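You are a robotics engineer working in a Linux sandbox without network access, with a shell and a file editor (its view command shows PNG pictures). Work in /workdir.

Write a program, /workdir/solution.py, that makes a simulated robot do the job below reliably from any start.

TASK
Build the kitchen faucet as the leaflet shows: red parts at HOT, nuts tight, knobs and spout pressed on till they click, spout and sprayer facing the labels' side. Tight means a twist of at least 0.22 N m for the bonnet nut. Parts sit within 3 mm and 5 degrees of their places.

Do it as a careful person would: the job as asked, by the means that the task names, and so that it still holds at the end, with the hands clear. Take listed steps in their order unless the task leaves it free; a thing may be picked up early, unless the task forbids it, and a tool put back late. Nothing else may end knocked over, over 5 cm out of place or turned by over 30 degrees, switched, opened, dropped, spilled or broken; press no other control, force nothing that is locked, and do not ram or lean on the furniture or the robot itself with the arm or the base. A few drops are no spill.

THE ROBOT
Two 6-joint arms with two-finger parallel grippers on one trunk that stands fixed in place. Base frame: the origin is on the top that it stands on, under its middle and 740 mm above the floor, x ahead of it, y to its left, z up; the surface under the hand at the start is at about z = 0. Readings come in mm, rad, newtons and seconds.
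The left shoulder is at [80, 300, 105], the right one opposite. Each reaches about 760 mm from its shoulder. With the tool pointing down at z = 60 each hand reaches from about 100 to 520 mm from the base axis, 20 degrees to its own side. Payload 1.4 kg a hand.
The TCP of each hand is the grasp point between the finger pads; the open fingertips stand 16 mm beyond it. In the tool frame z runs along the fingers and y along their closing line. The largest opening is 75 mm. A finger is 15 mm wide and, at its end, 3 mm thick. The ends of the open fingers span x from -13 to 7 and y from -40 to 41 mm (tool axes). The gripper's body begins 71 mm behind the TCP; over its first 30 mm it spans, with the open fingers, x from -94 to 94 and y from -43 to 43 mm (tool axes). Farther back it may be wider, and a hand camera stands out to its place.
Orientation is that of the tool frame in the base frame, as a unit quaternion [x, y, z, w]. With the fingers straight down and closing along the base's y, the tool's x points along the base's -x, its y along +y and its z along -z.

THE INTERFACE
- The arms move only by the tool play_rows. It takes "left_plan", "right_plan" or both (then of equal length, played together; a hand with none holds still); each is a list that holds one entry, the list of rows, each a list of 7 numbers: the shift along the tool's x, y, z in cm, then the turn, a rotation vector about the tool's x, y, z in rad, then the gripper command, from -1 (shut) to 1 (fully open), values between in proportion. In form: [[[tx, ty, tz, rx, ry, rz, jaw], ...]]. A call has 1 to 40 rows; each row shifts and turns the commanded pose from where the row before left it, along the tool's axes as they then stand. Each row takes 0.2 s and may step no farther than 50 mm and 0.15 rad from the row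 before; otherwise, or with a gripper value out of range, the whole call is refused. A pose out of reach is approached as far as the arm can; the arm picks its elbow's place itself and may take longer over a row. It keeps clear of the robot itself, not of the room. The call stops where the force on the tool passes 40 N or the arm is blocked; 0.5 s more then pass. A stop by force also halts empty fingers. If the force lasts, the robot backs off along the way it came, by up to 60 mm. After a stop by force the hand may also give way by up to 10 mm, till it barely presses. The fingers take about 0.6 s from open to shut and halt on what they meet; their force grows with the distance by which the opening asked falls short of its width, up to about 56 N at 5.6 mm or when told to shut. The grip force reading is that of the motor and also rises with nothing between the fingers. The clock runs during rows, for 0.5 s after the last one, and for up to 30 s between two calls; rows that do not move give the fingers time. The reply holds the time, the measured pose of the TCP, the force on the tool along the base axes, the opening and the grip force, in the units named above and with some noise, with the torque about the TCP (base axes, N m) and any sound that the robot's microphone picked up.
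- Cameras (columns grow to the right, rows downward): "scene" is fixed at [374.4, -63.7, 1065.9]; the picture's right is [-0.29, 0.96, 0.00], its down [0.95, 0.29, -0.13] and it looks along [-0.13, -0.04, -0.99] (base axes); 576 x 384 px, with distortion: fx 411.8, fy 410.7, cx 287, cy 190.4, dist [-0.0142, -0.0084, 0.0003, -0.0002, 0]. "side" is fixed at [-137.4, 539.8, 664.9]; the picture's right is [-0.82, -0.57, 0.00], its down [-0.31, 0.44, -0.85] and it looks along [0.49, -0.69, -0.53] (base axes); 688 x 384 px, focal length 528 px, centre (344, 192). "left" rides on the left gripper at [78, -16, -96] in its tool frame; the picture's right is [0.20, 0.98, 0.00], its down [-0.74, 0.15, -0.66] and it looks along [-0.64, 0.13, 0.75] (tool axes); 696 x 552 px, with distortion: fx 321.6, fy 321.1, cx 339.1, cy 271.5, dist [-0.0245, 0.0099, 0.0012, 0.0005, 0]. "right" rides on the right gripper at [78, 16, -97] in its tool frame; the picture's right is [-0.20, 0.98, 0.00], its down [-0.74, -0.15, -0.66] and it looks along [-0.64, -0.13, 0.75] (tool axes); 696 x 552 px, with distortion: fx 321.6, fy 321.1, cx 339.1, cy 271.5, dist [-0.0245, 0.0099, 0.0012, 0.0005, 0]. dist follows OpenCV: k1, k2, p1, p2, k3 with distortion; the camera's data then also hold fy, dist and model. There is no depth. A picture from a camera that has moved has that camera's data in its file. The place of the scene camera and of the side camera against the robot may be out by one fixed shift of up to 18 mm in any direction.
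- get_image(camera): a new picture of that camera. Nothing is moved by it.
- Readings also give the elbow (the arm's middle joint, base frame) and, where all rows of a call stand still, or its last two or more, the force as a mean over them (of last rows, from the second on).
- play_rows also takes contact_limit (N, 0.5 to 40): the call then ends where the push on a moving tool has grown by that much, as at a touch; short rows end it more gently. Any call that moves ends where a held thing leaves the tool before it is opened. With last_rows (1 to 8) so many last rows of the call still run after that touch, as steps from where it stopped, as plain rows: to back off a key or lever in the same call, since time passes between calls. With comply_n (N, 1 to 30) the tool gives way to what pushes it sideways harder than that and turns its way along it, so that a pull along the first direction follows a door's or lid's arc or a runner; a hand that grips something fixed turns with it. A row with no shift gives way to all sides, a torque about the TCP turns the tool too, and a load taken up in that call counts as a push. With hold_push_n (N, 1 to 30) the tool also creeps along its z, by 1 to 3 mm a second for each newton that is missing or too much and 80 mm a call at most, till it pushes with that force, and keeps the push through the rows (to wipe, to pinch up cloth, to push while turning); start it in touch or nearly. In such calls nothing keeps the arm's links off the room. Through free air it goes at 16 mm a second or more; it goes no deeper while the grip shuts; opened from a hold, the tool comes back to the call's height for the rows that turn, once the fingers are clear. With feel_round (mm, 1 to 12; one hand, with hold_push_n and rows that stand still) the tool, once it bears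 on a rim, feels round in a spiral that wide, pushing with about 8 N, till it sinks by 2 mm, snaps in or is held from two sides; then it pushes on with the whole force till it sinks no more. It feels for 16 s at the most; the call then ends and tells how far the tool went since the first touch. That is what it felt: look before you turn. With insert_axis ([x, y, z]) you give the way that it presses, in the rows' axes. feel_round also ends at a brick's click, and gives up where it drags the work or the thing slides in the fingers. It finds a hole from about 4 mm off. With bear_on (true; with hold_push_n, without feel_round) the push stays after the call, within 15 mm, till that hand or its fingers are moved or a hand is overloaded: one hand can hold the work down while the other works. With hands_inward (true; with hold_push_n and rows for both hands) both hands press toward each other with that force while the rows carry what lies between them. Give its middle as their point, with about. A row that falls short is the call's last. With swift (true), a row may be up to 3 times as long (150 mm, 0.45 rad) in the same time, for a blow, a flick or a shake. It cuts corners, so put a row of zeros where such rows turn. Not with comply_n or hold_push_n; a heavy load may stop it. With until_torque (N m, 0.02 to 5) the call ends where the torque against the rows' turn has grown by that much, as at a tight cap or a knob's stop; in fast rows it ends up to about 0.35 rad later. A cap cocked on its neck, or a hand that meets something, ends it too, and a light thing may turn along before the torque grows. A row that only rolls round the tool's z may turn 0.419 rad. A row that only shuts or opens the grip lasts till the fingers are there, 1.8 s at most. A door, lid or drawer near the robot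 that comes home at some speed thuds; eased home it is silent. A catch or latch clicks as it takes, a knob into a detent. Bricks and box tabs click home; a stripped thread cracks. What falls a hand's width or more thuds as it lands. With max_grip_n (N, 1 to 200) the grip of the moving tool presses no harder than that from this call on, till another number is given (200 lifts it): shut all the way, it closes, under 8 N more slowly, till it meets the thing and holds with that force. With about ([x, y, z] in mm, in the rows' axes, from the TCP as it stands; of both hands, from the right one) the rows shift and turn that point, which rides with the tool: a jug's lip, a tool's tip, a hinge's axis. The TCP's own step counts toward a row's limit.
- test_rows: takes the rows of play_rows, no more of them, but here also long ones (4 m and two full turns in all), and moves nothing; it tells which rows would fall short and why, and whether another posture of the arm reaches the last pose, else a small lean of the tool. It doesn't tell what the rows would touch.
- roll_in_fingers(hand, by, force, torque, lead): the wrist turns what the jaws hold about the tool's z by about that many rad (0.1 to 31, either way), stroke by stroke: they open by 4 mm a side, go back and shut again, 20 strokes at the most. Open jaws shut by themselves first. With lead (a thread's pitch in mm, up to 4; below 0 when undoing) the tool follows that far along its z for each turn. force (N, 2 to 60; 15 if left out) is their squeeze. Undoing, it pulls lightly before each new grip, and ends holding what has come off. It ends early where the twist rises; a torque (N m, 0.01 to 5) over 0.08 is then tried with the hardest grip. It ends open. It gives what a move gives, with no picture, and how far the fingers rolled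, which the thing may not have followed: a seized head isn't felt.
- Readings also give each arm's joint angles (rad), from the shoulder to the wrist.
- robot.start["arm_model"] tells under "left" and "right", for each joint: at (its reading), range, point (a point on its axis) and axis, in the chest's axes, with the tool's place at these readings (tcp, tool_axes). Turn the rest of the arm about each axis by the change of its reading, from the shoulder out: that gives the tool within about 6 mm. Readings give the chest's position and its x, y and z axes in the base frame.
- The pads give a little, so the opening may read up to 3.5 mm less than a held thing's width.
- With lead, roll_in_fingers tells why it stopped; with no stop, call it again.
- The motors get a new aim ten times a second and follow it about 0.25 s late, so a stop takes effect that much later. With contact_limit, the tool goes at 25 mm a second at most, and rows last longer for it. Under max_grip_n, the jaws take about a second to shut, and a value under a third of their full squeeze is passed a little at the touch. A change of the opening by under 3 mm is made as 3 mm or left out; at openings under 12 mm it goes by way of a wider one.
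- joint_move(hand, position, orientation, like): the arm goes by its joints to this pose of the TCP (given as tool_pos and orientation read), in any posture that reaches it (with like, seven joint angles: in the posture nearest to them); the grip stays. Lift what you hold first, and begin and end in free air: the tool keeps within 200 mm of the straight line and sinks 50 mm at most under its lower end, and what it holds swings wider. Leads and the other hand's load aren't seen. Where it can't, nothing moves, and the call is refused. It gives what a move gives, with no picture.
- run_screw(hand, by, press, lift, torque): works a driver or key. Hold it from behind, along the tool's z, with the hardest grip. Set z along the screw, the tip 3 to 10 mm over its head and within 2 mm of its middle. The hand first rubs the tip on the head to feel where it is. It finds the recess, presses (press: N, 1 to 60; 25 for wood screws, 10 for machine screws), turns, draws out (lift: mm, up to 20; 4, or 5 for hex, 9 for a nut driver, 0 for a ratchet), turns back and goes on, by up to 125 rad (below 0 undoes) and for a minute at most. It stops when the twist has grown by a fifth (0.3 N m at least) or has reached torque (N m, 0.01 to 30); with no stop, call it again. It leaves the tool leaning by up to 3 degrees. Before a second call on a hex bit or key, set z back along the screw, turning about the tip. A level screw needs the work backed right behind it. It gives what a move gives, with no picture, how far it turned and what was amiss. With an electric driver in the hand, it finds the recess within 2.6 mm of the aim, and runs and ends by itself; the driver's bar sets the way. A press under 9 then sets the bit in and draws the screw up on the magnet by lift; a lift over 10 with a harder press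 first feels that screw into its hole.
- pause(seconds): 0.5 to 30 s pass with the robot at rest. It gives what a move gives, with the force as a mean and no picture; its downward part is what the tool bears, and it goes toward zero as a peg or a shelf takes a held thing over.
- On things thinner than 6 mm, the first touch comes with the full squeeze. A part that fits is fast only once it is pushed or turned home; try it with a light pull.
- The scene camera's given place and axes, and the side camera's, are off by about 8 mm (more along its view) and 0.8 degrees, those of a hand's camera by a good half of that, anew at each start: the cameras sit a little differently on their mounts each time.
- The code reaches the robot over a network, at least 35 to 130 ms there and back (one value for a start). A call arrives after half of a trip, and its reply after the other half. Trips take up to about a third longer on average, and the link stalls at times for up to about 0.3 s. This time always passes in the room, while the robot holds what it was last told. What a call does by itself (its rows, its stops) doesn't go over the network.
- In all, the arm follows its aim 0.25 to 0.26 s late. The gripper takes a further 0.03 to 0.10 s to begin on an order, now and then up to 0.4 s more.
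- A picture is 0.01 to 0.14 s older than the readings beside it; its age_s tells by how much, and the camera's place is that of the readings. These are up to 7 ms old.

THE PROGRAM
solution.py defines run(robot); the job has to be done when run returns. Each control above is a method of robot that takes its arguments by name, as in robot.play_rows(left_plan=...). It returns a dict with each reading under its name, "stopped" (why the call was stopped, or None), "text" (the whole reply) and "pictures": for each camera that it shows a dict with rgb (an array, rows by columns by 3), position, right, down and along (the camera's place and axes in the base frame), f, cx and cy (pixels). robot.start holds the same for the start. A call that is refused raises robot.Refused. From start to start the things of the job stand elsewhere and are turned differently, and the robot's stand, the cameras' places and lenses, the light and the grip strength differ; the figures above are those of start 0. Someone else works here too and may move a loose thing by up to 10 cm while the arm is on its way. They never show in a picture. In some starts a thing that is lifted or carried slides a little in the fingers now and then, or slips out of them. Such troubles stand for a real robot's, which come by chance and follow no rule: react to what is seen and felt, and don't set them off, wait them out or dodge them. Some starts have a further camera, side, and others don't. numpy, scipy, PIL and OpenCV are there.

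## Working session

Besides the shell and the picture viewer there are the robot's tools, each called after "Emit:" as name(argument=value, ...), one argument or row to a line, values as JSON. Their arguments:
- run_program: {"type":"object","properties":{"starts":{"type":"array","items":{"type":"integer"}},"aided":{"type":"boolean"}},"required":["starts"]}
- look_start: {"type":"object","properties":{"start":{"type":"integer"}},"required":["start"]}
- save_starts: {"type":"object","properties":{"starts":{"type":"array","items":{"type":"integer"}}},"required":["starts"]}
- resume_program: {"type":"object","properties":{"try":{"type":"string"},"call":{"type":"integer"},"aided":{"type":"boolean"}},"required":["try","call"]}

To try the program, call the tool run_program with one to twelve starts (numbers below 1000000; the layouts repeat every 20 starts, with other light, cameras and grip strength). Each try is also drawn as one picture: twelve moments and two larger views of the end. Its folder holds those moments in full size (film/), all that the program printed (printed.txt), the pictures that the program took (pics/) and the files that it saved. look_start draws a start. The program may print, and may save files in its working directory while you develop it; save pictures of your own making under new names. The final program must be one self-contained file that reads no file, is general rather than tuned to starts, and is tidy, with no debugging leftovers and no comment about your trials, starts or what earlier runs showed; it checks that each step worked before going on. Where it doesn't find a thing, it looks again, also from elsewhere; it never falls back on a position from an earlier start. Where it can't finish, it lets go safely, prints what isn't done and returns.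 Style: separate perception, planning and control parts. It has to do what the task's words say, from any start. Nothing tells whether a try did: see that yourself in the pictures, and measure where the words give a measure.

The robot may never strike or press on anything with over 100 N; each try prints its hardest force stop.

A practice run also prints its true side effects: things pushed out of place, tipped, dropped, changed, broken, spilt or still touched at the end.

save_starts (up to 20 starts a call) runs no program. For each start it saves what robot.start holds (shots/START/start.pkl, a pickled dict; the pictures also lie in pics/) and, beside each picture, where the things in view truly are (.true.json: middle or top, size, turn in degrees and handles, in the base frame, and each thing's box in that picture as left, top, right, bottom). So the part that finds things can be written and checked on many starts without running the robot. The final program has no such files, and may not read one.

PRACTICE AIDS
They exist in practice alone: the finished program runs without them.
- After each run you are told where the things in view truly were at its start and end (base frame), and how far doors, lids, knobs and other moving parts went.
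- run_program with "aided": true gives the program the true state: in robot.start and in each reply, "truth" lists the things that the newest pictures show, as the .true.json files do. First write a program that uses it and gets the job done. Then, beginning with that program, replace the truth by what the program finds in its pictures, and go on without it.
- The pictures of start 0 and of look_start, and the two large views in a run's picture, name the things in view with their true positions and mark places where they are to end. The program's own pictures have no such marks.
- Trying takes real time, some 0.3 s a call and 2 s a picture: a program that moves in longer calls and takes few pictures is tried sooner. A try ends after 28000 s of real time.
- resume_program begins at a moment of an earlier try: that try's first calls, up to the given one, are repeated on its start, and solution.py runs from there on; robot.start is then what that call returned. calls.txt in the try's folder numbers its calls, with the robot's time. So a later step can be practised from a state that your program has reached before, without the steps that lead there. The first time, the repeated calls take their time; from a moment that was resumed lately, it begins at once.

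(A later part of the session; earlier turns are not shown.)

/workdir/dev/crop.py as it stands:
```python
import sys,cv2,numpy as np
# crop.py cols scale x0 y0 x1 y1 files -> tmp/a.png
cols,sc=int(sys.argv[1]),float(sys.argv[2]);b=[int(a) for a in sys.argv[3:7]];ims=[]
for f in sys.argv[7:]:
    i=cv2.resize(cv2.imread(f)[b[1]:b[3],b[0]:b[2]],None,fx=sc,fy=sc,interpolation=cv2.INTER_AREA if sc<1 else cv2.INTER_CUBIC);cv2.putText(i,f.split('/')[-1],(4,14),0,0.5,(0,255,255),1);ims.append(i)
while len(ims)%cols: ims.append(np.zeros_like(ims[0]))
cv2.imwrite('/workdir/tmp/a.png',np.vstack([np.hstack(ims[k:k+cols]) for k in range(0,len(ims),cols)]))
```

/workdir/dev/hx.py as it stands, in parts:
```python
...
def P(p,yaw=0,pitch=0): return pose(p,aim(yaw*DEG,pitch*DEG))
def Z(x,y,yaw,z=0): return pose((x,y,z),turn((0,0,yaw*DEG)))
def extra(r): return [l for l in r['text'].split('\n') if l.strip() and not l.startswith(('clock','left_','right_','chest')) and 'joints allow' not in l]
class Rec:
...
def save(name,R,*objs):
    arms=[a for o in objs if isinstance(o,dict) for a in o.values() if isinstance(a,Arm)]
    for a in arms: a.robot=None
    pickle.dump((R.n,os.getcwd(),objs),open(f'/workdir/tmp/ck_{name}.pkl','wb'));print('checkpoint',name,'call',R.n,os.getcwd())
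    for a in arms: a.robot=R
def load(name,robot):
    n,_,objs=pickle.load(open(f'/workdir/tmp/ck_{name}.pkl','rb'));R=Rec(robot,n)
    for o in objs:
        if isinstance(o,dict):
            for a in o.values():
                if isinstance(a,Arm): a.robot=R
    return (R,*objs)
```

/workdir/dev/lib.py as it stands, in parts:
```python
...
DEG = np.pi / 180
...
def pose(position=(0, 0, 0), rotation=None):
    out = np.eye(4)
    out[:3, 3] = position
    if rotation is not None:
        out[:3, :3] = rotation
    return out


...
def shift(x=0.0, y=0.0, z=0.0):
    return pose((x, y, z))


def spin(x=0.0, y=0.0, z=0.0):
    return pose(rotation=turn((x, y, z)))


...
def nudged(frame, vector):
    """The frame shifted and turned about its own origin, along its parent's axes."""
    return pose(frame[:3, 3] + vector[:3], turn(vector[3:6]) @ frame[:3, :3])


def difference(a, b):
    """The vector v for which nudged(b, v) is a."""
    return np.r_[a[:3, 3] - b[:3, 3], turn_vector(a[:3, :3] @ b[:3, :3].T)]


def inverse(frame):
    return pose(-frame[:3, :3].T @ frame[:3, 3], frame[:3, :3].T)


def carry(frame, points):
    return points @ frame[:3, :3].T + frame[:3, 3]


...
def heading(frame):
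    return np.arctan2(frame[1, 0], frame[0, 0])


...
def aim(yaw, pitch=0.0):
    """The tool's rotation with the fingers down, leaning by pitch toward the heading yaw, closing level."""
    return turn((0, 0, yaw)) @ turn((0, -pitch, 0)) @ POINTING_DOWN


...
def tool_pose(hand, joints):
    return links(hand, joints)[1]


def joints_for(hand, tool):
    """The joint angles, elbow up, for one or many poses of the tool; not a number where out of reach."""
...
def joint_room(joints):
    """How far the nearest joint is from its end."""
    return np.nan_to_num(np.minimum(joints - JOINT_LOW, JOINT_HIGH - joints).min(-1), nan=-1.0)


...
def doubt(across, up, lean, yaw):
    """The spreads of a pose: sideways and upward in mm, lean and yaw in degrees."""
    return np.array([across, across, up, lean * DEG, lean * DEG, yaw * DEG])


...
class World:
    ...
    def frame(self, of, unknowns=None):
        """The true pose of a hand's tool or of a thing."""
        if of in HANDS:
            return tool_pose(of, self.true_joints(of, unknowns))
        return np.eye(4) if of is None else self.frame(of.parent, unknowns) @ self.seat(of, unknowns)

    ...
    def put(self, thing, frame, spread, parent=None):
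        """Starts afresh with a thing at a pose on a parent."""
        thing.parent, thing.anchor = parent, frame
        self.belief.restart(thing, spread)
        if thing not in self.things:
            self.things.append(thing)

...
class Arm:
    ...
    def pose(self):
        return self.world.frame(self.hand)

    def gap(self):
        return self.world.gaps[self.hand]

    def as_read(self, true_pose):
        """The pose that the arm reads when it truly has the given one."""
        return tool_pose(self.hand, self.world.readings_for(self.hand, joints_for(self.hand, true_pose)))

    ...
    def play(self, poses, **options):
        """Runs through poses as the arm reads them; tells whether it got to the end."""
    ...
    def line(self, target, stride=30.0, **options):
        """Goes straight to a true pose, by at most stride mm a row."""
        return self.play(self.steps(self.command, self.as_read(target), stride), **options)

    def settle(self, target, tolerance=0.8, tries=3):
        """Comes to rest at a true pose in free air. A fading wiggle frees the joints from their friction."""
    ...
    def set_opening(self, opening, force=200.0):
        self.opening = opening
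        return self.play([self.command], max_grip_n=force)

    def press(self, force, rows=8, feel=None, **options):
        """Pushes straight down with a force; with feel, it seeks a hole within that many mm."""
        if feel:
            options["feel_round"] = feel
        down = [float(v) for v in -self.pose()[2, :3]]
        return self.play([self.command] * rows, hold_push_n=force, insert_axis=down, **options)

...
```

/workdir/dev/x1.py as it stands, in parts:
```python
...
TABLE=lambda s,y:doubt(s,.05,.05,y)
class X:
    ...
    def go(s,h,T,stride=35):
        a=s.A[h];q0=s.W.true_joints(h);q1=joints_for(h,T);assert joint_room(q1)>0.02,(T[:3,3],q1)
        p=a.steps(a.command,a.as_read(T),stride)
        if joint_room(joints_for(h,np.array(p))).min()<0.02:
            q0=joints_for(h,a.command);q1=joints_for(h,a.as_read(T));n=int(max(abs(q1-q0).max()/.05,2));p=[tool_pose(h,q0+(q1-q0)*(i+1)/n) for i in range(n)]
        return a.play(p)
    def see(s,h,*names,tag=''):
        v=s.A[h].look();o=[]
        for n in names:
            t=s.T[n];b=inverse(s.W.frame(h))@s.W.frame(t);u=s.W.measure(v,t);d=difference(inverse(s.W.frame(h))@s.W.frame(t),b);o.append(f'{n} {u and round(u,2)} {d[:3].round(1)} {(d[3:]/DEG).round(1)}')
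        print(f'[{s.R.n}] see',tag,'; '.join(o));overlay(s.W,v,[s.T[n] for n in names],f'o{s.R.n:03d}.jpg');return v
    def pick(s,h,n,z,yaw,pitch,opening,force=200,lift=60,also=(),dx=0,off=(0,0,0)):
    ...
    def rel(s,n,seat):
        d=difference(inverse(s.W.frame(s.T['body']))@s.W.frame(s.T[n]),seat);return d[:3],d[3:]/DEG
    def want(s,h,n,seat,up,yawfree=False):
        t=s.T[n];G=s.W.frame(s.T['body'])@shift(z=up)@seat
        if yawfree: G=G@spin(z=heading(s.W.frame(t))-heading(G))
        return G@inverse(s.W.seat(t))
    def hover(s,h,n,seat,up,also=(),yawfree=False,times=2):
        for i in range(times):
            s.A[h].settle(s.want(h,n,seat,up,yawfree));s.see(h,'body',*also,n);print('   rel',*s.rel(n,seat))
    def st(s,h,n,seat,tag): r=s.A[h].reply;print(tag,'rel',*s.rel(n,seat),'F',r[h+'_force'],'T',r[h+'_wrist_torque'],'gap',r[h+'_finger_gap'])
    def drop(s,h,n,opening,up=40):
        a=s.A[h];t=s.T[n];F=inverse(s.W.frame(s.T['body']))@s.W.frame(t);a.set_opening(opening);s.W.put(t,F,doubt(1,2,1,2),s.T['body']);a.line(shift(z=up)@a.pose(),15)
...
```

```bash
cd /workdir
cat > solution.py <<'E'
import sys; sys.path.insert(0,'/workdir/dev')
from x1 import *
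def run(robot):
    R,W,A,T=load('nut_snug',robot);x=X(R,W,A,T);r='right';a=A[r]
    c=carry(W.frame(T['body']),np.array([0,-101.6,89.]))
    def arc(y0,y1,step,z=0): return [a.as_read(P(c+[0,0,z],y)) for y in np.linspace(y0,y1,int(np.ceil(abs(y1-y0)/step))+1)[1:]]
    a.set_opening(46);a.play(arc(-18,50,8));a.set_opening(0,200);a.play(arc(50,20,1.5),until_torque=0.45);print(a.reply[r+'_wrist_torque'],heading(a.pose()@spin(y=np.pi))/DEG,a.reply['stopped'])
    a.set_opening(60);a.line(shift(z=50)@a.pose());x.see(r,'body','plate','n1','bc');print(x.rel('n1',shift(y=-101.6)),x.rel('bc',shift(y=-101.6)),x.rel('plate',shift()))
    x.go(r,P([380,-220,160],20,20));x.go(r,P([420,-150,130],15,20));x.see(r,'rk')
    x.pick(r,'rk',24,lambda:15,20,70,force=200,lift=80)
    x.see(r,'rk');x.go(r,P([420,-170,165],15,20))
    seat=shift(y=-101.6,z=84)
    x.go(r,x.want(r,'rk',seat,45,True));x.hover(r,'rk',seat,33,also=['plate','n1','bc'],yawfree=True)
    save('knob',x.R,W,x.A,T)
    def look(t,n='rk',also=('n1',)): x.st(r,n,seat,t);x.see(r,'body','plate',*also,n);x.st(r,n,seat,t);print('    truth',[(t['centre'],t['tilt']) for t in R.truth if t['name'] in('red knob','spout ring')])
    a.line(x.want(r,'rk',seat,-8,True),3,contact_limit=5);look('touch')
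    for f in (8,15,25):
        a.press(f,rows=10);look(f'press{f}')
    x.drop(r,'rk',70,50);look('end')
    save('knob_done',x.R,W,x.A,T)
    x.go(r,P([260,-300,170],-10,10));x.go(r,P([225,-345,100],0,0));x.see(r,'ring')
    x.pick(r,'ring',19,lambda:0,0,66,force=30,lift=80);x.see(r,'ring');x.go(r,P([260,-230,140],20,0))
    seat=shift(z=70)
    x.go(r,x.want(r,'ring',seat,28,True));x.hover(r,'ring',seat,20,also=['plate'],yawfree=True)
    a.line(x.want(r,'ring',seat,-6,True),3,contact_limit=4);look('touch','ring',())
    x.drop(r,'ring',62,35);look('end','ring',())
    save('ring_done',x.R,W,x.A,T)
E
```

```text
(no output)
```

Emit:
resume_program(
  try="014_start0",
  call=166,
  aided=true,
)

```text
start 0: the program ran to its end; ended at 350 s after 60 calls; force stops 1, the hardest at 40 N; side effects: none; picture: runs/015_start0/film.png
truly, at the start (base frame, mm): deck plate middle [219.0, -155.0, 13.0], turned 130.0 degrees; red cartridge middle [63.0, -55.0, 27.0], turned 13.0 degrees; blue cartridge middle [349.0, 22.0, 27.0], turned -97.0 degrees; spout ring middle [233.0, -355.0, 8.0], turned -36.0 degrees; side sprayer middle [457.0, -458.0, 60.0], turned 77.0 degrees; bonnet nut middle [249.0, 62.0, 6.0], turned -86.0 degrees; red knob middle [441.0, -144.0, 19.0], turned -178.0 degrees; bonnet nut middle [363.0, 127.0, 6.0], turned -76.0 degrees; blue knob middle [452.0, 14.0, 19.0], turned 61.0 degrees; spout middle [352.0, -420.0, 101.0], turned 162.0 degrees; panel cover middle [345.0, 245.0, 30.0], turned -180.0 degrees; cover rest middle [345.0, 245.0, 9.0], turned -90.0 degrees; faucet leaflet middle [615.0, -228.0, 133.0], turned -91.0 degrees; parts holder middle [281.0, -461.0, 15.0], turned -108.0 degrees; panel leaflet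 middle [614.0, 520.0, 133.0], turned -90.0 degrees
truly, at the end (base frame, mm): deck plate middle [376.0, -195.0, 58.0], turned 90.0 degrees; red cartridge middle [63.0, -55.0, 27.0], turned 13.0 degrees; spout ring middle [376.0, -195.0, 78.0], turned -14.0 degrees; side sprayer middle [457.0, -458.0, 60.0], turned 77.0 degrees; bonnet nut middle [375.0, -297.0, 77.0], turned -127.0 degrees; red knob middle [375.0, -296.0, 107.0], turned -178.0 degrees; bonnet nut middle [363.0, 127.0, 6.0], turned -76.0 degrees; blue knob middle [452.0, 14.0, 19.0], turned 61.0 degrees; spout middle [360.0, -424.0, 100.0], turned 155.0 degrees; panel cover middle [345.0, 245.0, 30.0], turned -180.0 degrees; cover rest middle [345.0, 245.0, 9.0], turned -90.0 degrees; faucet leaflet middle [615.0, -228.0, 133.0], turned -91.0 degrees; parts holder middle [281.0, -460.0, 15.0], turned -109.0 degrees; panel leaflet middle [614.0, 520.0, 133.0], turned -90.0 degrees
, ([375.0, -296.0, 107.0], 0)]
checkpoint knob_done call 202 /workdir/runs/015_start0
  [203] >> stops so far: 1, the hardest at 40 N
  [204] >> stops so far: 1, the hardest at 40 N
[205] see  ring 0.82 [-1.2 -1.9  0. ] [ 0. -0.  0.]
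  [206] >> stops so far: 1, the hardest at 40 N
[207] see  ring 0.77 [ 0.1 -0.1 -0. ] [0. 0. 0.]
  [208] >> stops so far: 1, the hardest at 40 N
[209] see  ring 0.8 [-0.4  0.  -0.2] [ 0.  -0.1 -0. ]
  [210] >> stops so far: 1, the hardest at 40 N
at [ 0.88 -0.78  2.82]
  [211] >> stops so far: 1, the hardest at 40 N
gap 42.2 28.2
  [212] >> stops so far: 1, the hardest at 40 N
[213] see  ring 0.74 [ 0.1 -0.4 -0.3] [0.1 0.4 0. ]
  [214] >> stops so far: 1, the hardest at 40 N
  [215] >> stops so far: 1, the hardest at 40 N
  [216] >> stops so far: 1, the hardest at 40 N
[217] see  body 0.62 [-0.4 -0.1 -0.4] [ 0.  -0.1 -0. ]; plate 0.66 [-0.  -0.  -0.1] [-0. -0.  0.]; ring 0.73 [ 0.1  0.  -0.1] [-0.1  0.1 -0. ]
   rel [-0.43 -0.37 18.96] [-0.09  0.26 20.04]
  [218] >> stops so far: 1, the hardest at 40 N
  [219] >> stops so far: 1, the hardest at 40 N
  [220] >> stops so far: 1, the hardest at 40 N
[221] see  body 0.64 [0.2 0.2 0. ] [-0.  0. -0.]; plate 0.67 [-0.  -0.  -0.1] [-0. -0.  0.]; ring 0.74 [ 0.  0. -0.] [-0.  0. -0.]
   rel [-0.12 -0.17 20.37] [-0.14  0.03 20.02]
  [222] >> stops so far: 1, the hardest at 40 N | stopped in row 9 (right hand): the force on the tool changed by as much as was asked; the commanded pose now lies on the row's line, as far along as the tool got
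touch rel [ 0.36 -0.1   0.55] [-0.08 -0.35 19.92] F [0.5, 0.6, -0.1] T [0.0, -0.02, -0.02] gap 42.2
[223] see  body 0.63 [-0.2 -0.4 -0.1] [ 0. -0.  0.]; plate 0.67 [ 0.  -0.1 -0.2] [-0.  0.  0.]; ring 0.86 [0. 0. 0.] [-0.   0.1 -0. ]
touch rel [ 0.3   0.04 -0.06] [-0.05 -0.23 20.01] F [0.5, 0.6, -0.1] T [0.0, -0.02, -0.02] gap 42.2
    truth [([376.0, -195.0, 78.0], 0), ([375.0, -296.0, 107.0], 0)]
  [224] >> stops so far: 1, the hardest at 40 N
  [225] >> stops so far: 1, the hardest at 40 N
end rel [ 0.3   0.04 -0.06] [-0.05 -0.23 20.01] F [-1.0, -0.9, -0.5] T [-0.01, -0.02, 0.01] gap 62.4
[226] see  body 0.67 [ 0.1  0.6 -0. ] [-0.   0.  -0.1]; plate 0.69 [-0.   0.  -0.1] [-0. -0.  0.]; ring 0.81 [-0.1 -0.   0. ] [-0.1  0.4  0. ]
end rel [ 0.41  0.04 -0.07] [-0.02  0.23 20.  ] F [-1.0, -0.9, -0.5] T [-0.01, -0.02, 0.01] gap 62.4
    truth [([376.0, -195.0, 78.0], 0), ([375.0, -296.0, 107.0], 0)]
checkpoint ring_done call 226 /workdir/runs/015_start0
```

```bash
cd /workdir; sed -i "s/'left_','right_','chest'))/'left_','right_','chest','stops so far'))/" dev/hx.py; cd runs/015_start0; grep -v '>> stops so far: 1, the hardest at 40 N$' printed.txt | cut -c1-300 | head -48; ls; python3 ../../dev/crop.py 3 0.8 400 300 950 850 o190.jpg o192.jpg o194.jpg o196.jpg o202.jpg o226.jpg
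```

```text
  [170] >> stopped in row 11 (right hand): the torque grew by the amount asked; the commanded pose is now the measured one
[-0.1, -0.09, -0.02] 38.692406258657684 stopped in row 11 (right hand): the torque grew by the amount asked; the commanded pose is now the measured one
[173] see  body 0.65 [ 0.5  0.1 -0. ] [ 0.   0.1 -0. ]; plate 0.68 [-0. -0. -0.] [-0. -0.  0.]; n1 0.83 [ 0.  -0.1  0.2] [ 0. -0. -0.]; bc 0.49 [ 0.  0. -0.] [ 0.  0. -0.]
(array([ 0.01,  0.01, 70.77]), array([0.16, 0.29, 0.  ])) (array([ 0.93,  0.57, 52.2 ]), array([ 0.67, -0.35, -0.03])) (array([ 1.11, -1.23, 44.29]), array([-0.03, -0.56,  0.1 ]))
[176] see  rk 0.86 [-1.3  1.5  0.4] [-0. -0. -0.]
[178] see  rk 0.9 [ 0.5 -0.4 -0. ] [ 0.  0. -0.]
[180] see  rk 0.84 [ 0.1  0.4 -0. ] [-0.  0. -0.]
at [2.95 0.35 4.33]
gap 45.4 55.8
[184] see  rk 0.63 [ 0.  -0.7 -0.1] [ 0.4 -0.3 -0.2]
[189] see  body 0.77 [-0.1 -0.1  0.5] [ 0.  0. -0.]; plate 0.68 [-0.1  0.  -0.1] [-0.  0.  0.]; n1 0.84 [ 0.  -0.1  0.1] [ 0. -0. -0.]; bc 0.59 [-0.  0.  0.] [-0.  0.  0.]; rk 0.66 [-0. -0.  0.] [ 0.  0. -0.]
   rel [-0.04  0.2  32.21] [-0.16  0.03 -0.85]
[191] see  body 0.77 [-0.   0.6 -0.1] [-0.1 -0.  -0.1]; plate 0.67 [-0.1  0.  -0.1] [-0.  0.  0.]; n1 0.85 [ 0. -0.  0.] [ 0.  0. -0.]; bc 0.36 [0. 0. 0.] [0. 0. 0.]; rk 0.66 [-0. -0.  0.] [ 0.  0. -0.]
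   rel [-0.05 -0.29 32.75] [-0.02  0.04 -0.83]
checkpoint knob call 191 /workdir/runs/015_start0
  [192] >> stopped in row 12 (right hand): the force on the tool changed by as much as was asked; the commanded pose now lies on the row's line, as far along as the tool got
touch rel [ 0.11 -0.37  6.04] [ 0.09 -0.25 -0.79] F [0.0, -0.2, -0.8] T [-0.01, -0.01, -0.04] gap 45.4
[193] see  body 0.79 [-0.  -0.3  0.3] [0. 0. 0.]; plate 0.67 [-0.   0.  -0.1] [-0.  0.  0.]; n1 0.88 [ 0. -0. -0.] [ 0.  0. -0.]; rk 0.64 [ 0. -0. -0.] [ 0.  0. -0.]
touch rel [ 0.28 -0.16  6.22] [ 0.04 -0.27 -0.83] F [0.0, -0.2, -0.8] T [-0.01, -0.01, -0.04] gap 45.4
    truth [([233.0, -355.0, 8.0], 0), ([375.0, -297.0, 109.0], 0)]
press8 rel [1.25 0.04 5.18] [ 0.04 -1.06 -0.7 ] F [-0.9, 0.4, 8.0] T [-0.04, 0.19, 0.03] gap 45.4
[195] see  body 0.81 [0.1 0.2 0.4] [-0.  0. -0.]; plate 0.68 [ 0.  0. -0.] [-0.  0. -0.]; n1 0.83 [ 0. -0.  0.] [ 0.  0. -0.]; rk 0.63 [ 0. -0. -0.] [ 0.  0. -0.]
press8 rel [ 1.2  -0.24  5.67] [-0.   -1.07 -0.85] F [-0.9, 0.4, 8.0] T [-0.04, 0.19, 0.03] gap 45.4
    truth [([233.0, -355.0, 8.0], 0), ([375.0, -297.0, 108.0], 1)]
  [196] >> heard: snap
press15 rel [0.62 0.6  3.65] [ 0.14 -2.2  -0.76] F [-2.0, -0.1, 14.5] T [-0.02, 0.29, 0.02] gap 45.4
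[197] see  body 0.8 [0.6 0.8 0.5] [-0.1  0.1 -0.1]; plate 0.66 [0. 0. 0.] [ 0.  0. -0.]; n1 0.86 [ 0. -0.  0.] [ 0. -0. -0.]; rk 0.63 [ 0. -0. -0.] [0. 0. 0.]
press15 rel [ 0.81 -0.04  4.53] [ 0.03 -2.31 -0.93] F [-2.0, -0.1, 14.5] T [-0.02, 0.29, 0.02] gap 45.4
    truth [([233.0, -355.0, 8.0], 0), ([375.0, -297.0, 107.0], 2)]
press25 rel [1.88 0.18 0.43] [ 0.24 -4.12 -1.13] F [-5.1, -0.4, 23.7] T [-0.04, 0.43, -0.03] gap 45.1
[199] see  body 0.56 [2.3 1.6 0.6] [-0.2  0.4  0. ]; plate 0.26 [0. 0. 0.] [0. 0. 0.]; n1 0.28 [0. 0. 0.] [0. 0. 0.]; rk 0.33 [0. 0. 0.] [0. 0. 0.]
press25 rel [ 3.47 -0.61  2.11] [ 0.07 -4.56 -1.19] F [-5.1, -0.4, 23.7] T [-0.04, 0.43, -0.03] gap 45.1
    truth [([233.0, -355.0, 8.0], 0), ([375.0, -296.0, 107.0], 2)]
  [200] >> stops so far: 1, the hardest at 40 N | stopped in row 1 (right hand): the force on the tool passed its limit at 40 N (the readings are from after the stop); the commanded pose is now the measured one
end rel [ 3.47 -0.61  2.11] [ 0.07 -4.56 -1.19] F [-0.9, -0.9, -0.9] T [0.03, -0.02, 0.04] gap 70.1
[202] see  body 0.75 [-0.4 -0.2 -0.3] [ 0.1 -0.1 -0.2]; plate 0.67 [-0.1  0.  -0.1] [-0. -0.  0.]; n1 0.83 [-0.  0. -0.] [ 0.  0. -0.]; rk 0.48 [-0.8  0.6 -2.9] [0.2 1.7 0.1]
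end rel [ 2.98 -0.13  5.08] [-0.52 -2.92 -1.32] F [-0.9, -0.9, -0.9] T [0.03, -0.02, 0.04] gap 70.1
    truth [([233.0, -355.0, 8.0], 0), ([375.0, -296.0, 107.0], 0)]
checkpoint knob_done call 202 /workdir/runs/015_start0
[205] see  ring 0.82 [-1.2 -1.9  0. ] [ 0. -0.  0.]
[207] see  ring 0.77 [ 0.1 -0.1 -0. ] [0. 0. 0.]
[209] see  ring 0.8 [-0.4  0.  -0.2] [ 0.  -0.1 -0. ]
at [ 0.88 -0.78  2.82]
gap 42.2 28.2
[213] see  ring 0.74 [ 0.1 -0.4 -0.3] [0.1 0.4 0. ]
[217] see  body 0.62 [-0.4 -0.1 -0.4] [ 0.  -0.1 -0. ]; plate 0.66 [-0.  -0.  -0.1] [-0. -0.  0.]; ring 0.73 [ 0.1  0.  -0.1] [-0.1  0.1 -0. ]
   rel [-0.43 -0.37 18.96] [-0.09  0.26 20.04]
[221] see  body 0.64 [0.2 0.2 0. ] [-0.  0. -0.]; plate 0.67 [-0.  -0.  -0.1] [-0. -0.  0.]; ring 0.74 [ 0.  0. -0.] [-0.  0. -0.]
calls.txt
film
film.png
o173.jpg
o176.jpg
o178.jpg
o180.jpg
o184.jpg
o189.jpg
o191.jpg
o193.jpg
o195.jpg
o197.jpg
o199.jpg
o202.jpg
o205.jpg
o207.jpg
o209.jpg
o213.jpg
o217.jpg
o221.jpg
o223.jpg
o226.jpg
pics
printed.txt
solution.py[ WARN:0@0.008] global loadsave.cpp:275 findDecoder imread_('o190.jpg'): can't open/read file: check file path/integrity
Traceback (most recent call last):
  File "/workdir/runs/015_start0/../../dev/crop.py", line 5, in <module>
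    i=cv2.resize(cv2.imread(f)[b[1]:b[3],b[0]:b[2]],None,fx=sc,fy=sc,interpolation=cv2.INTER_AREA if sc<1 else cv2.INTER_CUBIC);cv2.putText(i,f.split('/')[-1],(4,14),0,0.5,(0,255,255),1);ims.append(i)
                 ~~~~~~~~~~~~~^^^^^^^^^^^^^^^^^^^^^
TypeError: 'NoneType' object is not subscriptable
```

```bash
cd /workdir/runs/015_start0; python3 ../../dev/crop.py 3 0.8 400 300 950 850 o191.jpg o193.jpg o197.jpg o199.jpg o202.jpg o226.jpg
```

```text
(no output)
```

View /workdir/tmp/a.png

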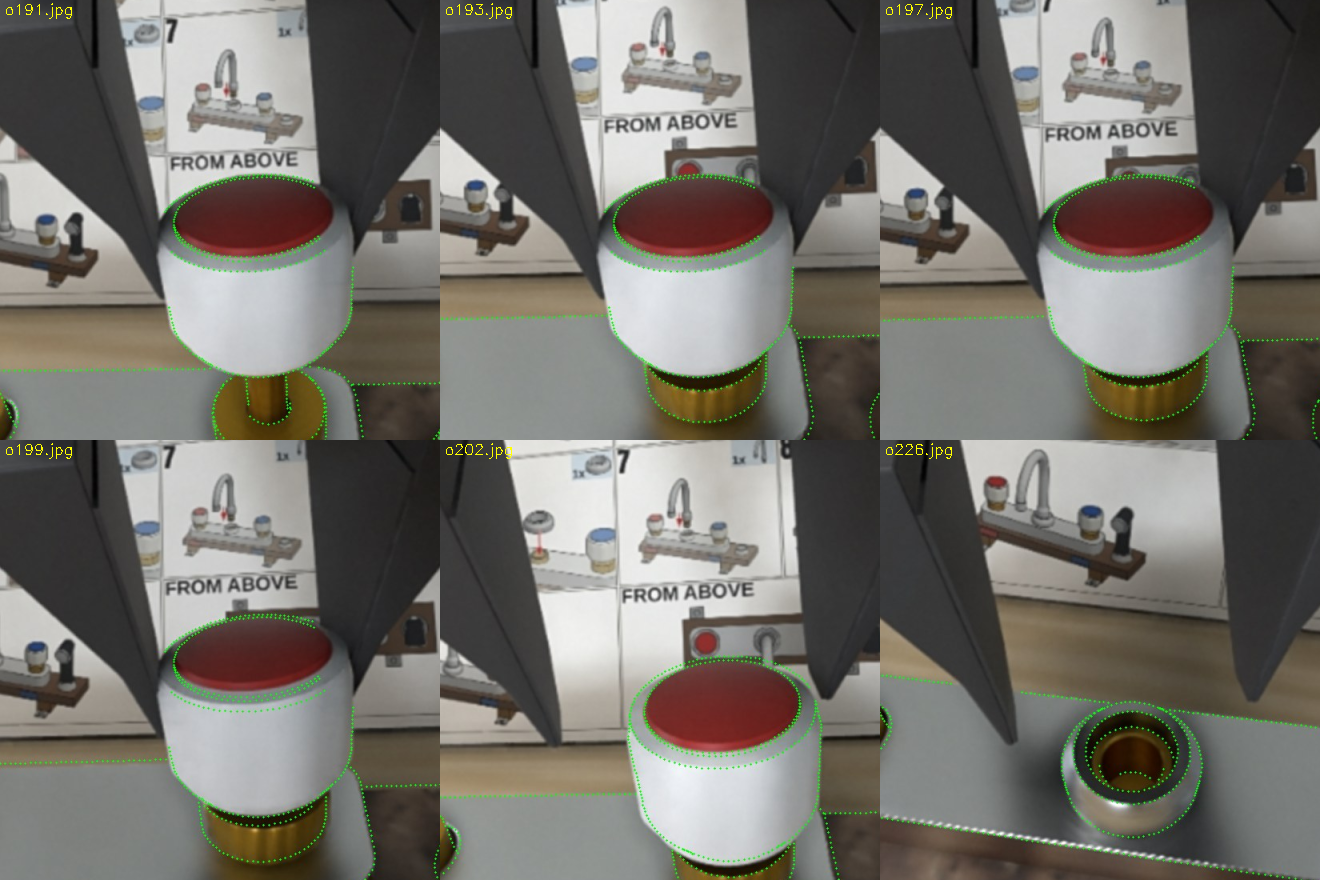

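```bash
cd /workdir
cat > solution.py <<'E'
import sys; sys.path.insert(0,'/workdir/dev')
from x1 import *
def jac(h,q):
    T=tool_pose(h,q+np.vstack([np.zeros(6),1e-5*np.eye(6)]));J=np.array([difference(t,T[0])/1e-5 for t in T[1:]]).T;J[:3]/=1000;return J
def run(robot):
    R,W,A,T=load('knob',robot);x=X(R,W,A,T);r='right';a=A[r]
    seat=shift(y=-101.6,z=88);D=[]
    def rec(t):
        q=W.joints[r];lag=joints_for(r,a.command)-q;tau=-jac(r,q).T@np.r_[a.reply[r+'_force'],a.reply[r+'_wrist_torque']];D.append((lag,tau,q))
        print(t,'lag',lag*1e3,'tau',tau,'F',a.reply[r+'_force'],a.reply[r+'_wrist_torque'],*x.rel('rk',seat))
    rec('free')
    a.line(x.want(r,'rk',seat,3,True),5);rec('3');c=a.command
    for d in [(0,0,-4),(0,0,-7),(0,0,-9),(4,0,-4),(-4,0,-4),(0,5,-4),(0,-5,-4),(0,0,-4,0,0,.06),(0,0,-4,0,0,-.06),(0,0,-4,.04,0,0),(0,0,-4,-.04,0,0),(0,0,-4,0,.04,0),(0,0,-4,0,-.04,0),(0,0,0)]:
        a.play([nudged(c,np.pad(np.array(d,float),(0,6-len(d))))]*3);rec(str(d))
    L,U,Q=map(np.array,zip(*D))
    for j in range(6): p=np.polyfit(L[:,j],U[:,j],1);print(j,p,np.std(np.polyval(p,L[:,j])-U[:,j]))
E
```

```text
(no output)
```

Emit:
resume_program(
  try="015_start0",
  call=191,
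)

```text
start 0: the program ran to its end; ended at 320 s after 15 calls; force stops 0; side effects: faucet hot knob is still touched; picture: runs/016_start0/film.png
truly, at the start (base frame, mm): deck plate middle [219.0, -155.0, 13.0], turned 130.0 degrees; red cartridge middle [63.0, -55.0, 27.0], turned 13.0 degrees; blue cartridge middle [349.0, 22.0, 27.0], turned -97.0 degrees; spout ring middle [233.0, -355.0, 8.0], turned -36.0 degrees; side sprayer middle [457.0, -458.0, 60.0], turned 77.0 degrees; bonnet nut middle [249.0, 62.0, 6.0], turned -86.0 degrees; red knob middle [441.0, -144.0, 19.0], turned -178.0 degrees; bonnet nut middle [363.0, 127.0, 6.0], turned -76.0 degrees; blue knob middle [452.0, 14.0, 19.0], turned 61.0 degrees; spout middle [352.0, -420.0, 101.0], turned 162.0 degrees; panel cover middle [345.0, 245.0, 30.0], turned -180.0 degrees; cover rest middle [345.0, 245.0, 9.0], turned -90.0 degrees; faucet leaflet middle [615.0, -228.0, 133.0], turned -91.0 degrees; parts holder middle [281.0, -461.0, 15.0], turned -108.0 degrees; panel leaflet middle [614.0, 520.0, 133.0], turned -90.0 degrees
truly, at the end (base frame, mm): deck plate middle [376.0, -195.0, 58.0], turned 90.0 degrees; red cartridge middle [63.0, -55.0, 27.0], turned 13.0 degrees; blue cartridge middle [375.0, -296.0, 80.0], turned -92.0 degrees; spout ring middle [233.0, -355.0, 8.0], turned -36.0 degrees; side sprayer middle [457.0, -458.0, 60.0], turned 77.0 degrees; bonnet nut middle [375.0, -297.0, 77.0], turned -127.0 degrees; red knob middle [375.0, -296.0, 110.0], turned -178.0 degrees; bonnet nut middle [363.0, 127.0, 6.0], turned -76.0 degrees; blue knob middle [452.0, 14.0, 19.0], turned 61.0 degrees; spout middle [352.0, -420.0, 101.0], turned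 162.0 degrees; panel cover middle [345.0, 245.0, 30.0], turned -180.0 degrees; cover rest middle [345.0, 245.0, 9.0], turned -90.0 degrees; parts holder middle [281.0, -461.0, 15.0], turned -108.0 degrees; faucet leaflet middle [615.0, -228.0, 133.0], turned -91.0 degrees; panel leaflet middle [614.0, 520.0, 133.0], turned -90.0 degrees
   0.54] tau [ 0.1   0.95  1.21  0.29 -0.03 -0.02] F [1.1, -0.2, 3.6] [-0.01, 0.11, -0.03] [1.   0.35 1.8 ] [ 0.08 -0.28 -0.76]
(0, 0, -9) lag [ -0.9    9.77  18.78 -16.73   1.92   0.43] tau [ 0.27  1.5   1.59  0.25 -0.12  0.02] F [0.5, -0.8, 5.3] [-0.02, 0.08, -0.01] [0.98 0.65 1.6 ] [ 0.1  -0.66 -0.72]
(4, 0, -4) lag [-0.54 15.13 -5.28 -5.98  1.86  0.6 ] tau [-0.07  0.01 -0.73 -0.65 -0.01 -0.03] F [-2.8, 0.2, -0.2] [-0.04, -0.03, -0.01] [1.19 0.55 1.84] [ 0.09 -0.23 -0.73]
(-4, 0, -4) lag [ 0.66 -4.97 15.55  2.07  2.04  0.23] tau [ 0.42  0.39  1.01  0.58 -0.22  0.09] F [2.4, -1.3, 1.6] [-0.02, 0.06, 0.01] [0.82 0.14 1.98] [ 0.11 -0.7  -0.82]
(0, 5, -4) lag [ 9.74  8.75  0.61  1.68  1.47 12.18] tau [ 0.25 -0.05  0.11  0.11 -0.09  0.03] F [0.6, -0.8, 0.0] [0.04, 0.04, 0.01] [0.98 1.73 1.73] [-0.13 -0.68 -0.66]
(0, -5, -4) lag [-6.11 10.06 -1.1   4.96  8.63 -5.12] tau [-0.52  0.31  0.16 -0.09  0.25 -0.13] F [-0.5, 1.8, 1.0] [-0.04, 0.0, -0.06] [ 1.12 -0.91  1.79] [ 0.56 -0.75 -0.52]
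(0, 0, -4, 0, 0, 0.06) lag [ 2.44 13.15 -4.17  7.6   3.32 -7.14] tau [ 0.05 -0.16 -0.63 -0.46 -0.06 -0.03] F [-1.8, -0.1, -0.6] [-0.03, 0.0, -0.03] [1.09 0.27 1.89] [ 0.26 -0.87  2.2 ]
(0, 0, -4, 0, 0, -0.06) lag [ 3.88  6.43  4.1  -0.57  7.9   1.87] tau [-0.21 -0.24 -0.58 -0.39  0.1  -0.03] F [-1.3, 0.6, -0.7] [0.0, 0.05, 0.01] [1.   0.43 1.99] [ 0.48 -0.57 -4.2 ]
(0, 0, -4, 0.04, 0, 0) lag [ -4.33   9.75   2.54   1.51 -13.59  -4.93] tau [ 0.05  0.41  0.21 -0.13 -0.06 -0.04] F [-0.7, 0.0, 1.4] [-0.06, 0.02, -0.05] [1.14 0.38 2.33] [ 1.65 -0.7  -1.02]
(0, 0, -4, -0.04, 0, 0) lag [ 3.59  8.35  1.25  1.69 13.43  2.07] tau [ 0.04  0.33  0.13 -0.16  0.01  0.01] F [-0.7, -0.2, 1.2] [0.03, 0.04, 0.02] [0.95 0.51 1.91] [-1.55 -0.65 -0.64]
(0, 0, -4, 0, 0.04, 0) lag [-3.38 16.84 -7.27 13.65 -6.76 -3.42] tau [-0.14 -0.17 -0.71 -0.49  0.03 -0.02] F [-2.1, 0.4, -0.8] [-0.03, -0.04, 0.0] [0.86 0.11 2.3 ] [-0.3   0.99 -0.91]
(0, 0, -4, 0, -0.04, 0) lag [ -0.06  -3.46  17.39 -17.38  -2.13  -3.48] tau [-0.02  0.63  0.83  0.22 -0.04  0.01] F [0.8, 0.1, 2.4] [-0.07, 0.08, -0.01] [ 1.13 -0.16  2.16] [-0.02 -2.04 -1.03]
(0, 0, 0) lag [-1.53  7.32 -9.41 11.17 -3.28 -3.47] tau [-0.13 -0.35 -0.76 -0.42  0.07 -0.03] F [-1.6, 0.4, -1.3] [0.01, -0.02, 0.0] [0.45 0.1  2.74] [-0.1  -0.48 -0.97]
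0 [27.92  0.  ] 0.18821587531304987
1 [-20.1   0.4] 0.4762340056517513
2 [74.52 -0.12] 0.2914852778496004
3 [-19.95  -0.09] 0.287794541092996
4 [ 4.19 -0.02] 0.10207698496672253
5 [ 4.93 -0.01] 0.04455914509538531
```

```bash
cd /workdir; cut -c1-260 runs/016_start0/printed.txt | head -8
```

```text
free lag [-0.31 -0.4  -0.21 -0.02  1.32  1.72] tau [-0.18 -0.2  -0.14 -0.01  0.11 -0.07] F [0.2, 0.7, -0.5] [0.01, 0.04, -0.04] [-0.05 -0.29 28.75] [-0.02  0.04 -0.83]
3 lag [ 0.07 -1.65  6.06 -3.35  3.4   0.59] tau [ 0.12  0.23  0.49  0.23 -0.08  0.04] F [1.0, -0.4, 1.0] [-0.02, 0.05, 0.01] [0.8  0.62 4.19] [ 0.18 -0.07 -0.74]
(0, 0, -4) lag [-0.67  1.72  9.1  -6.02  1.81  0.49] tau [ 0.04  0.86  1.01  0.23 -0.05  0.05] F [0.7, -0.2, 3.1] [-0.05, 0.06, 0.03] [0.98 0.55 1.9 ] [ 0.09 -0.28 -0.73]
(0, 0, -7) lag [ -0.22   2.38  19.91 -17.36   1.57   0.54] tau [ 0.1   0.95  1.21  0.29 -0.03 -0.02] F [1.1, -0.2, 3.6] [-0.01, 0.11, -0.03] [1.   0.35 1.8 ] [ 0.08 -0.28 -0.76]
(0, 0, -9) lag [ -0.9    9.77  18.78 -16.73   1.92   0.43] tau [ 0.27  1.5   1.59  0.25 -0.12  0.02] F [0.5, -0.8, 5.3] [-0.02, 0.08, -0.01] [0.98 0.65 1.6 ] [ 0.1  -0.66 -0.72]
(4, 0, -4) lag [-0.54 15.13 -5.28 -5.98  1.86  0.6 ] tau [-0.07  0.01 -0.73 -0.65 -0.01 -0.03] F [-2.8, 0.2, -0.2] [-0.04, -0.03, -0.01] [1.19 0.55 1.84] [ 0.09 -0.23 -0.73]
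(-4, 0, -4) lag [ 0.66 -4.97 15.55  2.07  2.04  0.23] tau [ 0.42  0.39  1.01  0.58 -0.22  0.09] F [2.4, -1.3, 1.6] [-0.02, 0.06, 0.01] [0.82 0.14 1.98] [ 0.11 -0.7  -0.82]
(0, 5, -4) lag [ 9.74  8.75  0.61  1.68  1.47 12.18] tau [ 0.25 -0.05  0.11  0.11 -0.09  0.03] F [0.6, -0.8, 0.0] [0.04, 0.04, 0.01] [0.98 1.73 1.73] [-0.13 -0.68 -0.66]
```

```bash
cd /workdir && cat > solution.py <<'E'
import sys; sys.path.insert(0,'/workdir/dev')
from x1 import *
def run(robot):
    R,W,A,T=load('ring_done',robot);x=X(R,W,A,T);r='right';a=A[r]
    W.put(T['spout'],Z(334,-478,-115,7),doubt(3,.5,1,5));W.put(T['holder'],Z(281,-460,-109),TABLE(3,2))
    x.go(r,P([300,-195,170],10,20));x.go(r,P([250,-230,200],-20,40));x.go(r,P([230,-340,170],-50,45));x.see(r,'holder','spout','sprayer')
    yaw=lambda:-52
    G=lambda back:pose(W.frame(T['spout'])[:3,3]+[0,0,88],aim(-52*DEG,50*DEG))@shift(z=-back)
    a.opening=55;x.go(r,G(90));x.see(r,'holder','spout');a.settle(G(50),tries=1);x.see(r,'holder','spout');a.line(G(0),12);print('at',difference(a.pose(),G(0))[:3])
    a.set_opening(0,200);print('gap',a.gap());W.put(T['spout'],inverse(a.pose())@W.frame(T['spout']),doubt(1.5,1.5,2,2),r)
    a.line(shift(z=45)@a.pose(),8);x.see(r,'spout');print(a.gap(),a.reply[r+'_force'])
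    seat=shift(z=53.5)
    S=W.seat(T['spout'])
    for F in (Z(334,-478,-115,150),Z(380,-330,-60,150),Z(375,-195,0,130)): x.go(r,F@inverse(S));x.see(r,'spout')
    x.hover(r,'spout',seat,42,also=['plate','ring'])
    save('spout',x.R,W,x.A,T)
    def look(t,n='spout',also=('ring',)): x.st(r,n,seat,t);x.see(r,'body','plate',*also,n);x.st(r,n,seat,t);print('    truth',[(t['centre'],t['tilt'],t['yaw']) for t in R.truth if t['name'] in('spout',)])
    a.line(x.want(r,'spout',seat,-8),3,contact_limit=5);look('touch')
    for f in (10,16,22,28):
        a.press(f,rows=10);s='snap' in a.reply['text'];look(f'press{f}');a.play([a.command]*3);x.st(r,'spout',seat,'rest')
        if s: break
    a.set_opening(50);W.put(T['spout'],inverse(W.frame(T['body']))@W.frame(T['spout']),doubt(1,2,2,2),T['body']);a.line(a.pose()@shift(z=-50),15);look('end')
    save('spout_done',x.R,W,x.A,T)
E
python3 - <<'E'
import sys;sys.path.insert(0,'/workdir/dev')
from hx import *
G=pose((334,-478,95),aim(-52*DEG,50*DEG));S=inverse(G)@Z(334,-478,-115,7)
for T in [P([300,-195,170],10,20),P([250,-230,200],-20,40),P([230,-340,170],-50,45),G@shift(z=-90),G]+[F@inverse(S) for F in (Z(334,-478,-115,150),Z(380,-330,-60,150),Z(375,-195,0,130),Z(375,-195,0,50))]:
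    q=joints_for('right',T);print(T[:3,3],q,joint_room(q))
E
```

```text
[ 300. -195.  170.] [ 0.43 -0.17  1.8   1.18  1.66  0.24] 0.36041345355513954
[ 250. -230.  200.] [ 0.66 -0.52  1.97  1.28  2.15  0.89] 0.25982231891769914
[ 230. -340.  170.] [ 0.23 -0.71  2.19  1.23  2.25  0.94] 0.30594852962169616
[ 291.55 -423.67  152.85] [-0.26 -0.58  2.31  0.66  2.05  0.45] 0.7452600287869524
[ 334. -478.   95.] [-0.44 -0.31  2.4   0.23  1.92  0.31] 0.6501420086924781
[ 334. -478.  238.] [-0.44 -0.31  1.83  0.81  1.92  0.31] 0.7286801154883015
[ 380. -330.  238.] [-0.16 -0.36  1.87  0.77  1.41 -0.14] 0.7659715444885506
[ 375. -195.  218.] [ 0.06 -0.13  1.72  1.01  0.85 -0.83] 0.5296581712417026
[ 375. -195.  138.] [ 0.06 -0.15  2.05  0.69  0.85 -0.83] 0.815255439128845
```

Emit:
resume_program(
  try="015_start0",
  call=226,
  aided=true,
)

```text
start 0: the program ran to its end; ended at 409 s after 43 calls; force stops 1, the hardest at 40 N; side effects: faucet holder is still touched; picture: runs/017_start0/film.png
truly, at the start (base frame, mm): deck plate middle [219.0, -155.0, 13.0], turned 130.0 degrees; red cartridge middle [63.0, -55.0, 27.0], turned 13.0 degrees; blue cartridge middle [349.0, 22.0, 27.0], turned -97.0 degrees; spout ring middle [233.0, -355.0, 8.0], turned -36.0 degrees; side sprayer middle [457.0, -458.0, 60.0], turned 77.0 degrees; bonnet nut middle [249.0, 62.0, 6.0], turned -86.0 degrees; red knob middle [441.0, -144.0, 19.0], turned -178.0 degrees; bonnet nut middle [363.0, 127.0, 6.0], turned -76.0 degrees; blue knob middle [452.0, 14.0, 19.0], turned 61.0 degrees; spout middle [352.0, -420.0, 101.0], turned 162.0 degrees; panel cover middle [345.0, 245.0, 30.0], turned -180.0 degrees; cover rest middle [345.0, 245.0, 9.0],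 turned -90.0 degrees; faucet leaflet middle [615.0, -228.0, 133.0], turned -91.0 degrees; parts holder middle [281.0, -461.0, 15.0], turned -108.0 degrees; panel leaflet middle [614.0, 520.0, 133.0], turned -90.0 degrees
truly, at the end (base frame, mm): deck plate middle [376.0, -195.0, 58.0], turned 90.0 degrees; red cartridge middle [63.0, -55.0, 27.0], turned 13.0 degrees; blue cartridge middle [375.0, -297.0, 80.0], turned -93.0 degrees; spout ring middle [374.0, -196.0, 78.0], turned -37.0 degrees; side sprayer middle [457.0, -458.0, 60.0], turned 77.0 degrees; bonnet nut middle [375.0, -297.0, 77.0], turned -127.0 degrees; red knob middle [375.0, -297.0, 107.0], turned 180.0 degrees; bonnet nut middle [363.0, 127.0, 6.0], turned -76.0 degrees; blue knob middle [452.0, 14.0, 19.0], turned 61.0 degrees; spout middle [324.0, -151.0, 178.0], turned -121.0 degrees; parts holder middle [370.0, -264.0, 135.0], turned -5.0 degrees; panel cover middle [345.0, 245.0, 30.0], turned -180.0 degrees; cover rest middle [345.0, 245.0, 9.0], turned -90.0 degrees; faucet leaflet middle [615.0, -228.0, 133.0], turned -91.0 degrees; panel leaflet middle [614.0, 520.0, 133.0], turned -90.0 degrees
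], 23, -102.0)]
press10 rel [ 9.59 13.5  39.13] [ 3.38 -4.3   1.73] F [-0.7, -0.2, 4.7] T [-0.07, -0.04, -0.03] gap 18.1
[256] see  body 0.16 [0. 0. 0.] [0. 0. 0.]; plate 0.22 [0. 0. 0.] [0. 0. 0.]; ring None [0. 0. 0.] [0. 0. 0.]; spout 0.28 [0. 0. 0.] [0. 0. 0.]
press10 rel [10.02 13.7  39.43] [ 3.44 -4.39  1.64] F [-0.7, -0.2, 4.7] T [-0.07, -0.04, -0.03] gap 18.1
    truth [([327.0, -155.0, 198.0], 24, -102.0)]
rest rel [10.17 13.51 39.05] [ 3.38 -4.43  1.74] F [0.0, 1.2, 4.4] T [-0.07, -0.03, -0.02] gap 18.1
press16 rel [18.33 26.1  35.85] [ 6.44 -8.07  3.25] F [-0.6, 0.8, 10.9] T [0.0, 0.04, 0.02] gap 18.1
[259] see  body 0.02 [0. 0. 0.] [0. 0. 0.]; plate 0.05 [0. 0. 0.] [0. 0. 0.]; ring None [0. 0. 0.] [0. 0. 0.]; spout 0.08 [0. 0. 0.] [0. 0. 0.]
press16 rel [18.83 26.12 35.91] [ 6.44 -8.12  3.11] F [-0.6, 0.8, 10.9] T [0.0, 0.04, 0.02] gap 18.1
    truth [([328.0, -147.0, 194.0], 29, -102.0)]
rest rel [19.68 26.07 35.43] [ 6.43 -8.33  3.26] F [-1.0, 0.0, 7.8] T [0.09, -0.02, 0.03] gap 18.1
press22 rel [28.21 44.58 31.71] [ 10.22 -13.13   6.54] F [-2.4, 2.6, 14.6] T [0.02, 0.07, -0.05] gap 18.1
[262] see  body 0.04 [0. 0. 0.] [0. 0. 0.]; plate 0.07 [0. 0. 0.] [0. 0. 0.]; ring None [0. 0. 0.] [0. 0. 0.]; spout 0.06 [0. 0. 0.] [0. 0. 0.]
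press22 rel [28.62 44.37 31.87] [ 10.21 -13.26   6.36] F [-2.4, 2.6, 14.6] T [0.02, 0.07, -0.05] gap 18.1
    truth [([329.0, -135.0, 187.0], 36, -101.0)]
rest rel [29.38 43.96 31.62] [ 10.05 -13.43   6.62] F [-2.4, 2.3, 14.0] T [0.01, 0.05, -0.03] gap 18.1
press28 rel [33.01 63.21 22.47] [ 13.88 -18.81  11.25] F [-2.7, 8.1, 19.6] T [-0.01, -0.02, -0.14] gap 18.1
[265] see  body 0.04 [0. 0. 0.] [0. 0. 0.]; plate 0.04 [0. 0. 0.] [0. 0. 0.]; ring None [0. 0. 0.] [0. 0. 0.]; spout 0.03 [0. 0. 0.] [0. 0. 0.]
press28 rel [33.37 63.55 22.88] [ 13.93 -19.03  11.21] F [-2.7, 8.1, 19.6] T [-0.01, -0.02, -0.14] gap 18.1
    truth [([323.0, -125.0, 175.0], 44, -103.0)]
rest rel [33.94 63.16 22.03] [ 13.7  -19.32  11.63] F [-2.0, 7.7, 17.8] T [0.01, -0.07, -0.05] gap 18.1
end rel [ 24.05  26.83 -26.66] [  7.28 -12.81   5.41] F [0.1, 7.0, 12.4] T [0.04, -0.47, 0.14] gap 50.2
[269] see  body 0.45 [1.5 3.7 0.8] [-0.4  0.2  0.4]; plate 0.18 [0. 0. 0.] [0. 0. 0.]; ring 0.23 [0. 0. 0.] [0. 0. 0.]; spout 0.16 [0. 0. 0.] [0. 0. 0.]
end rel [ 24.05  26.83 -26.66] [  7.28 -12.81   5.41] F [0.1, 7.0, 12.4] T [0.04, -0.47, 0.14] gap 50.2
    truth [([324.0, -151.0, 178.0], 27, -121.0)]
checkpoint spout_done call 269 /workdir/runs/017_start0
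```

```bash
cd /workdir/runs/017_start0; cut -c1-260 printed.txt | head -22; ls *.jpg
```

```text
[230] see  holder 0.86 [-3.1 -0.8  2.5] [ 0.  -0.1  0. ]; spout 0.83 [-1.7 -0.8  1. ] [ 1.5  0.3 -0.5]; sprayer 0.77 [-3.2  0.9  2.6] [-0.4 -0.  -0.3]
[232] see  holder 0.89 [ 0.4 -0.8 -0.1] [ 0.1  0.1 -0.1]; spout 0.78 [-0.2 -0.2 -0.8] [-0.3  0.3 -0.7]
[234] see  holder 0.86 [ 0.2 -0.4 -0.2] [ 0.   0.  -0.1]; spout 0.85 [ 0.   0.1 -0.2] [-0.1  0.1 -0.2]
at [4.54 0.52 5.67]
gap 18.3
[238] see  spout 0.19 [0. 0. 0.] [0. 0. 0.]
18.3 [0.0, -0.2, -5.8]
[240] see  spout 0.21 [0. 0. 0.] [0. 0. 0.]
[242] see  spout 0.29 [0. 0. 0.] [0. 0. 0.]
[244] see  spout 0.26 [0. 0. 0.] [0. 0. 0.]
[248] see  body 0.3 [0. 0. 0.] [0. 0. 0.]; plate 0.3 [0. 0. 0.] [0. 0. 0.]; ring None [0. 0. 0.] [0. 0. 0.]; spout 0.3 [0. 0. 0.] [0. 0. 0.]
   rel [ 6.43  4.56 46.71] [ 0.81 -1.79  0.61]
[252] see  body 0.31 [0. 0. 0.] [0. 0. 0.]; plate 0.15 [0. 0. 0.] [0. 0. 0.]; ring None [0. 0. 0.] [0. 0. 0.]; spout 0.3 [0. 0. 0.] [0. 0. 0.]
   rel [ 2.    3.14 45.1 ] [ 0.69 -0.52  0.35]
checkpoint spout call 252 /workdir/runs/017_start0
  [253] >> stopped in row 6 (right hand): the force on the tool changed by as much as was asked; the commanded pose now lies on the row's line, as far along as the tool got
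touch rel [ 4.35  8.87 45.46] [ 2.32 -2.33  1.43] F [-0.6, 0.7, -0.7] T [-0.08, -0.1, 0.06] gap 18.3
[254] see  body 0.42 [0. 0. 0.] [0. 0. 0.]; plate 0.27 [0. 0. 0.] [0. 0. 0.]; ring None [0. 0. 0.] [0. 0. 0.]; spout 0.32 [0. 0. 0.] [0. 0. 0.]
touch rel [ 4.54  8.93 45.74] [ 2.35 -2.42  1.28] F [-0.6, 0.7, -0.7] T [-0.08, -0.1, 0.06] gap 18.3
    truth [([325.0, -158.0, 204.0], 23, -102.0)]
press10 rel [ 9.59 13.5  39.13] [ 3.38 -4.3   1.73] F [-0.7, -0.2, 4.7] T [-0.07, -0.04, -0.03] gap 18.1
[256] see  body 0.16 [0. 0. 0.] [0. 0. 0.]; plate 0.22 [0. 0. 0.] [0. 0. 0.]; ring None [0. 0. 0.] [0. 0. 0.]; spout 0.28 [0. 0. 0.] [0. 0. 0.]
o230.jpg
o232.jpg
o234.jpg
o238.jpg
o240.jpg
o242.jpg
o244.jpg
o248.jpg
o252.jpg
o254.jpg
o256.jpg
o259.jpg
o262.jpg
o265.jpg
o269.jpg
```

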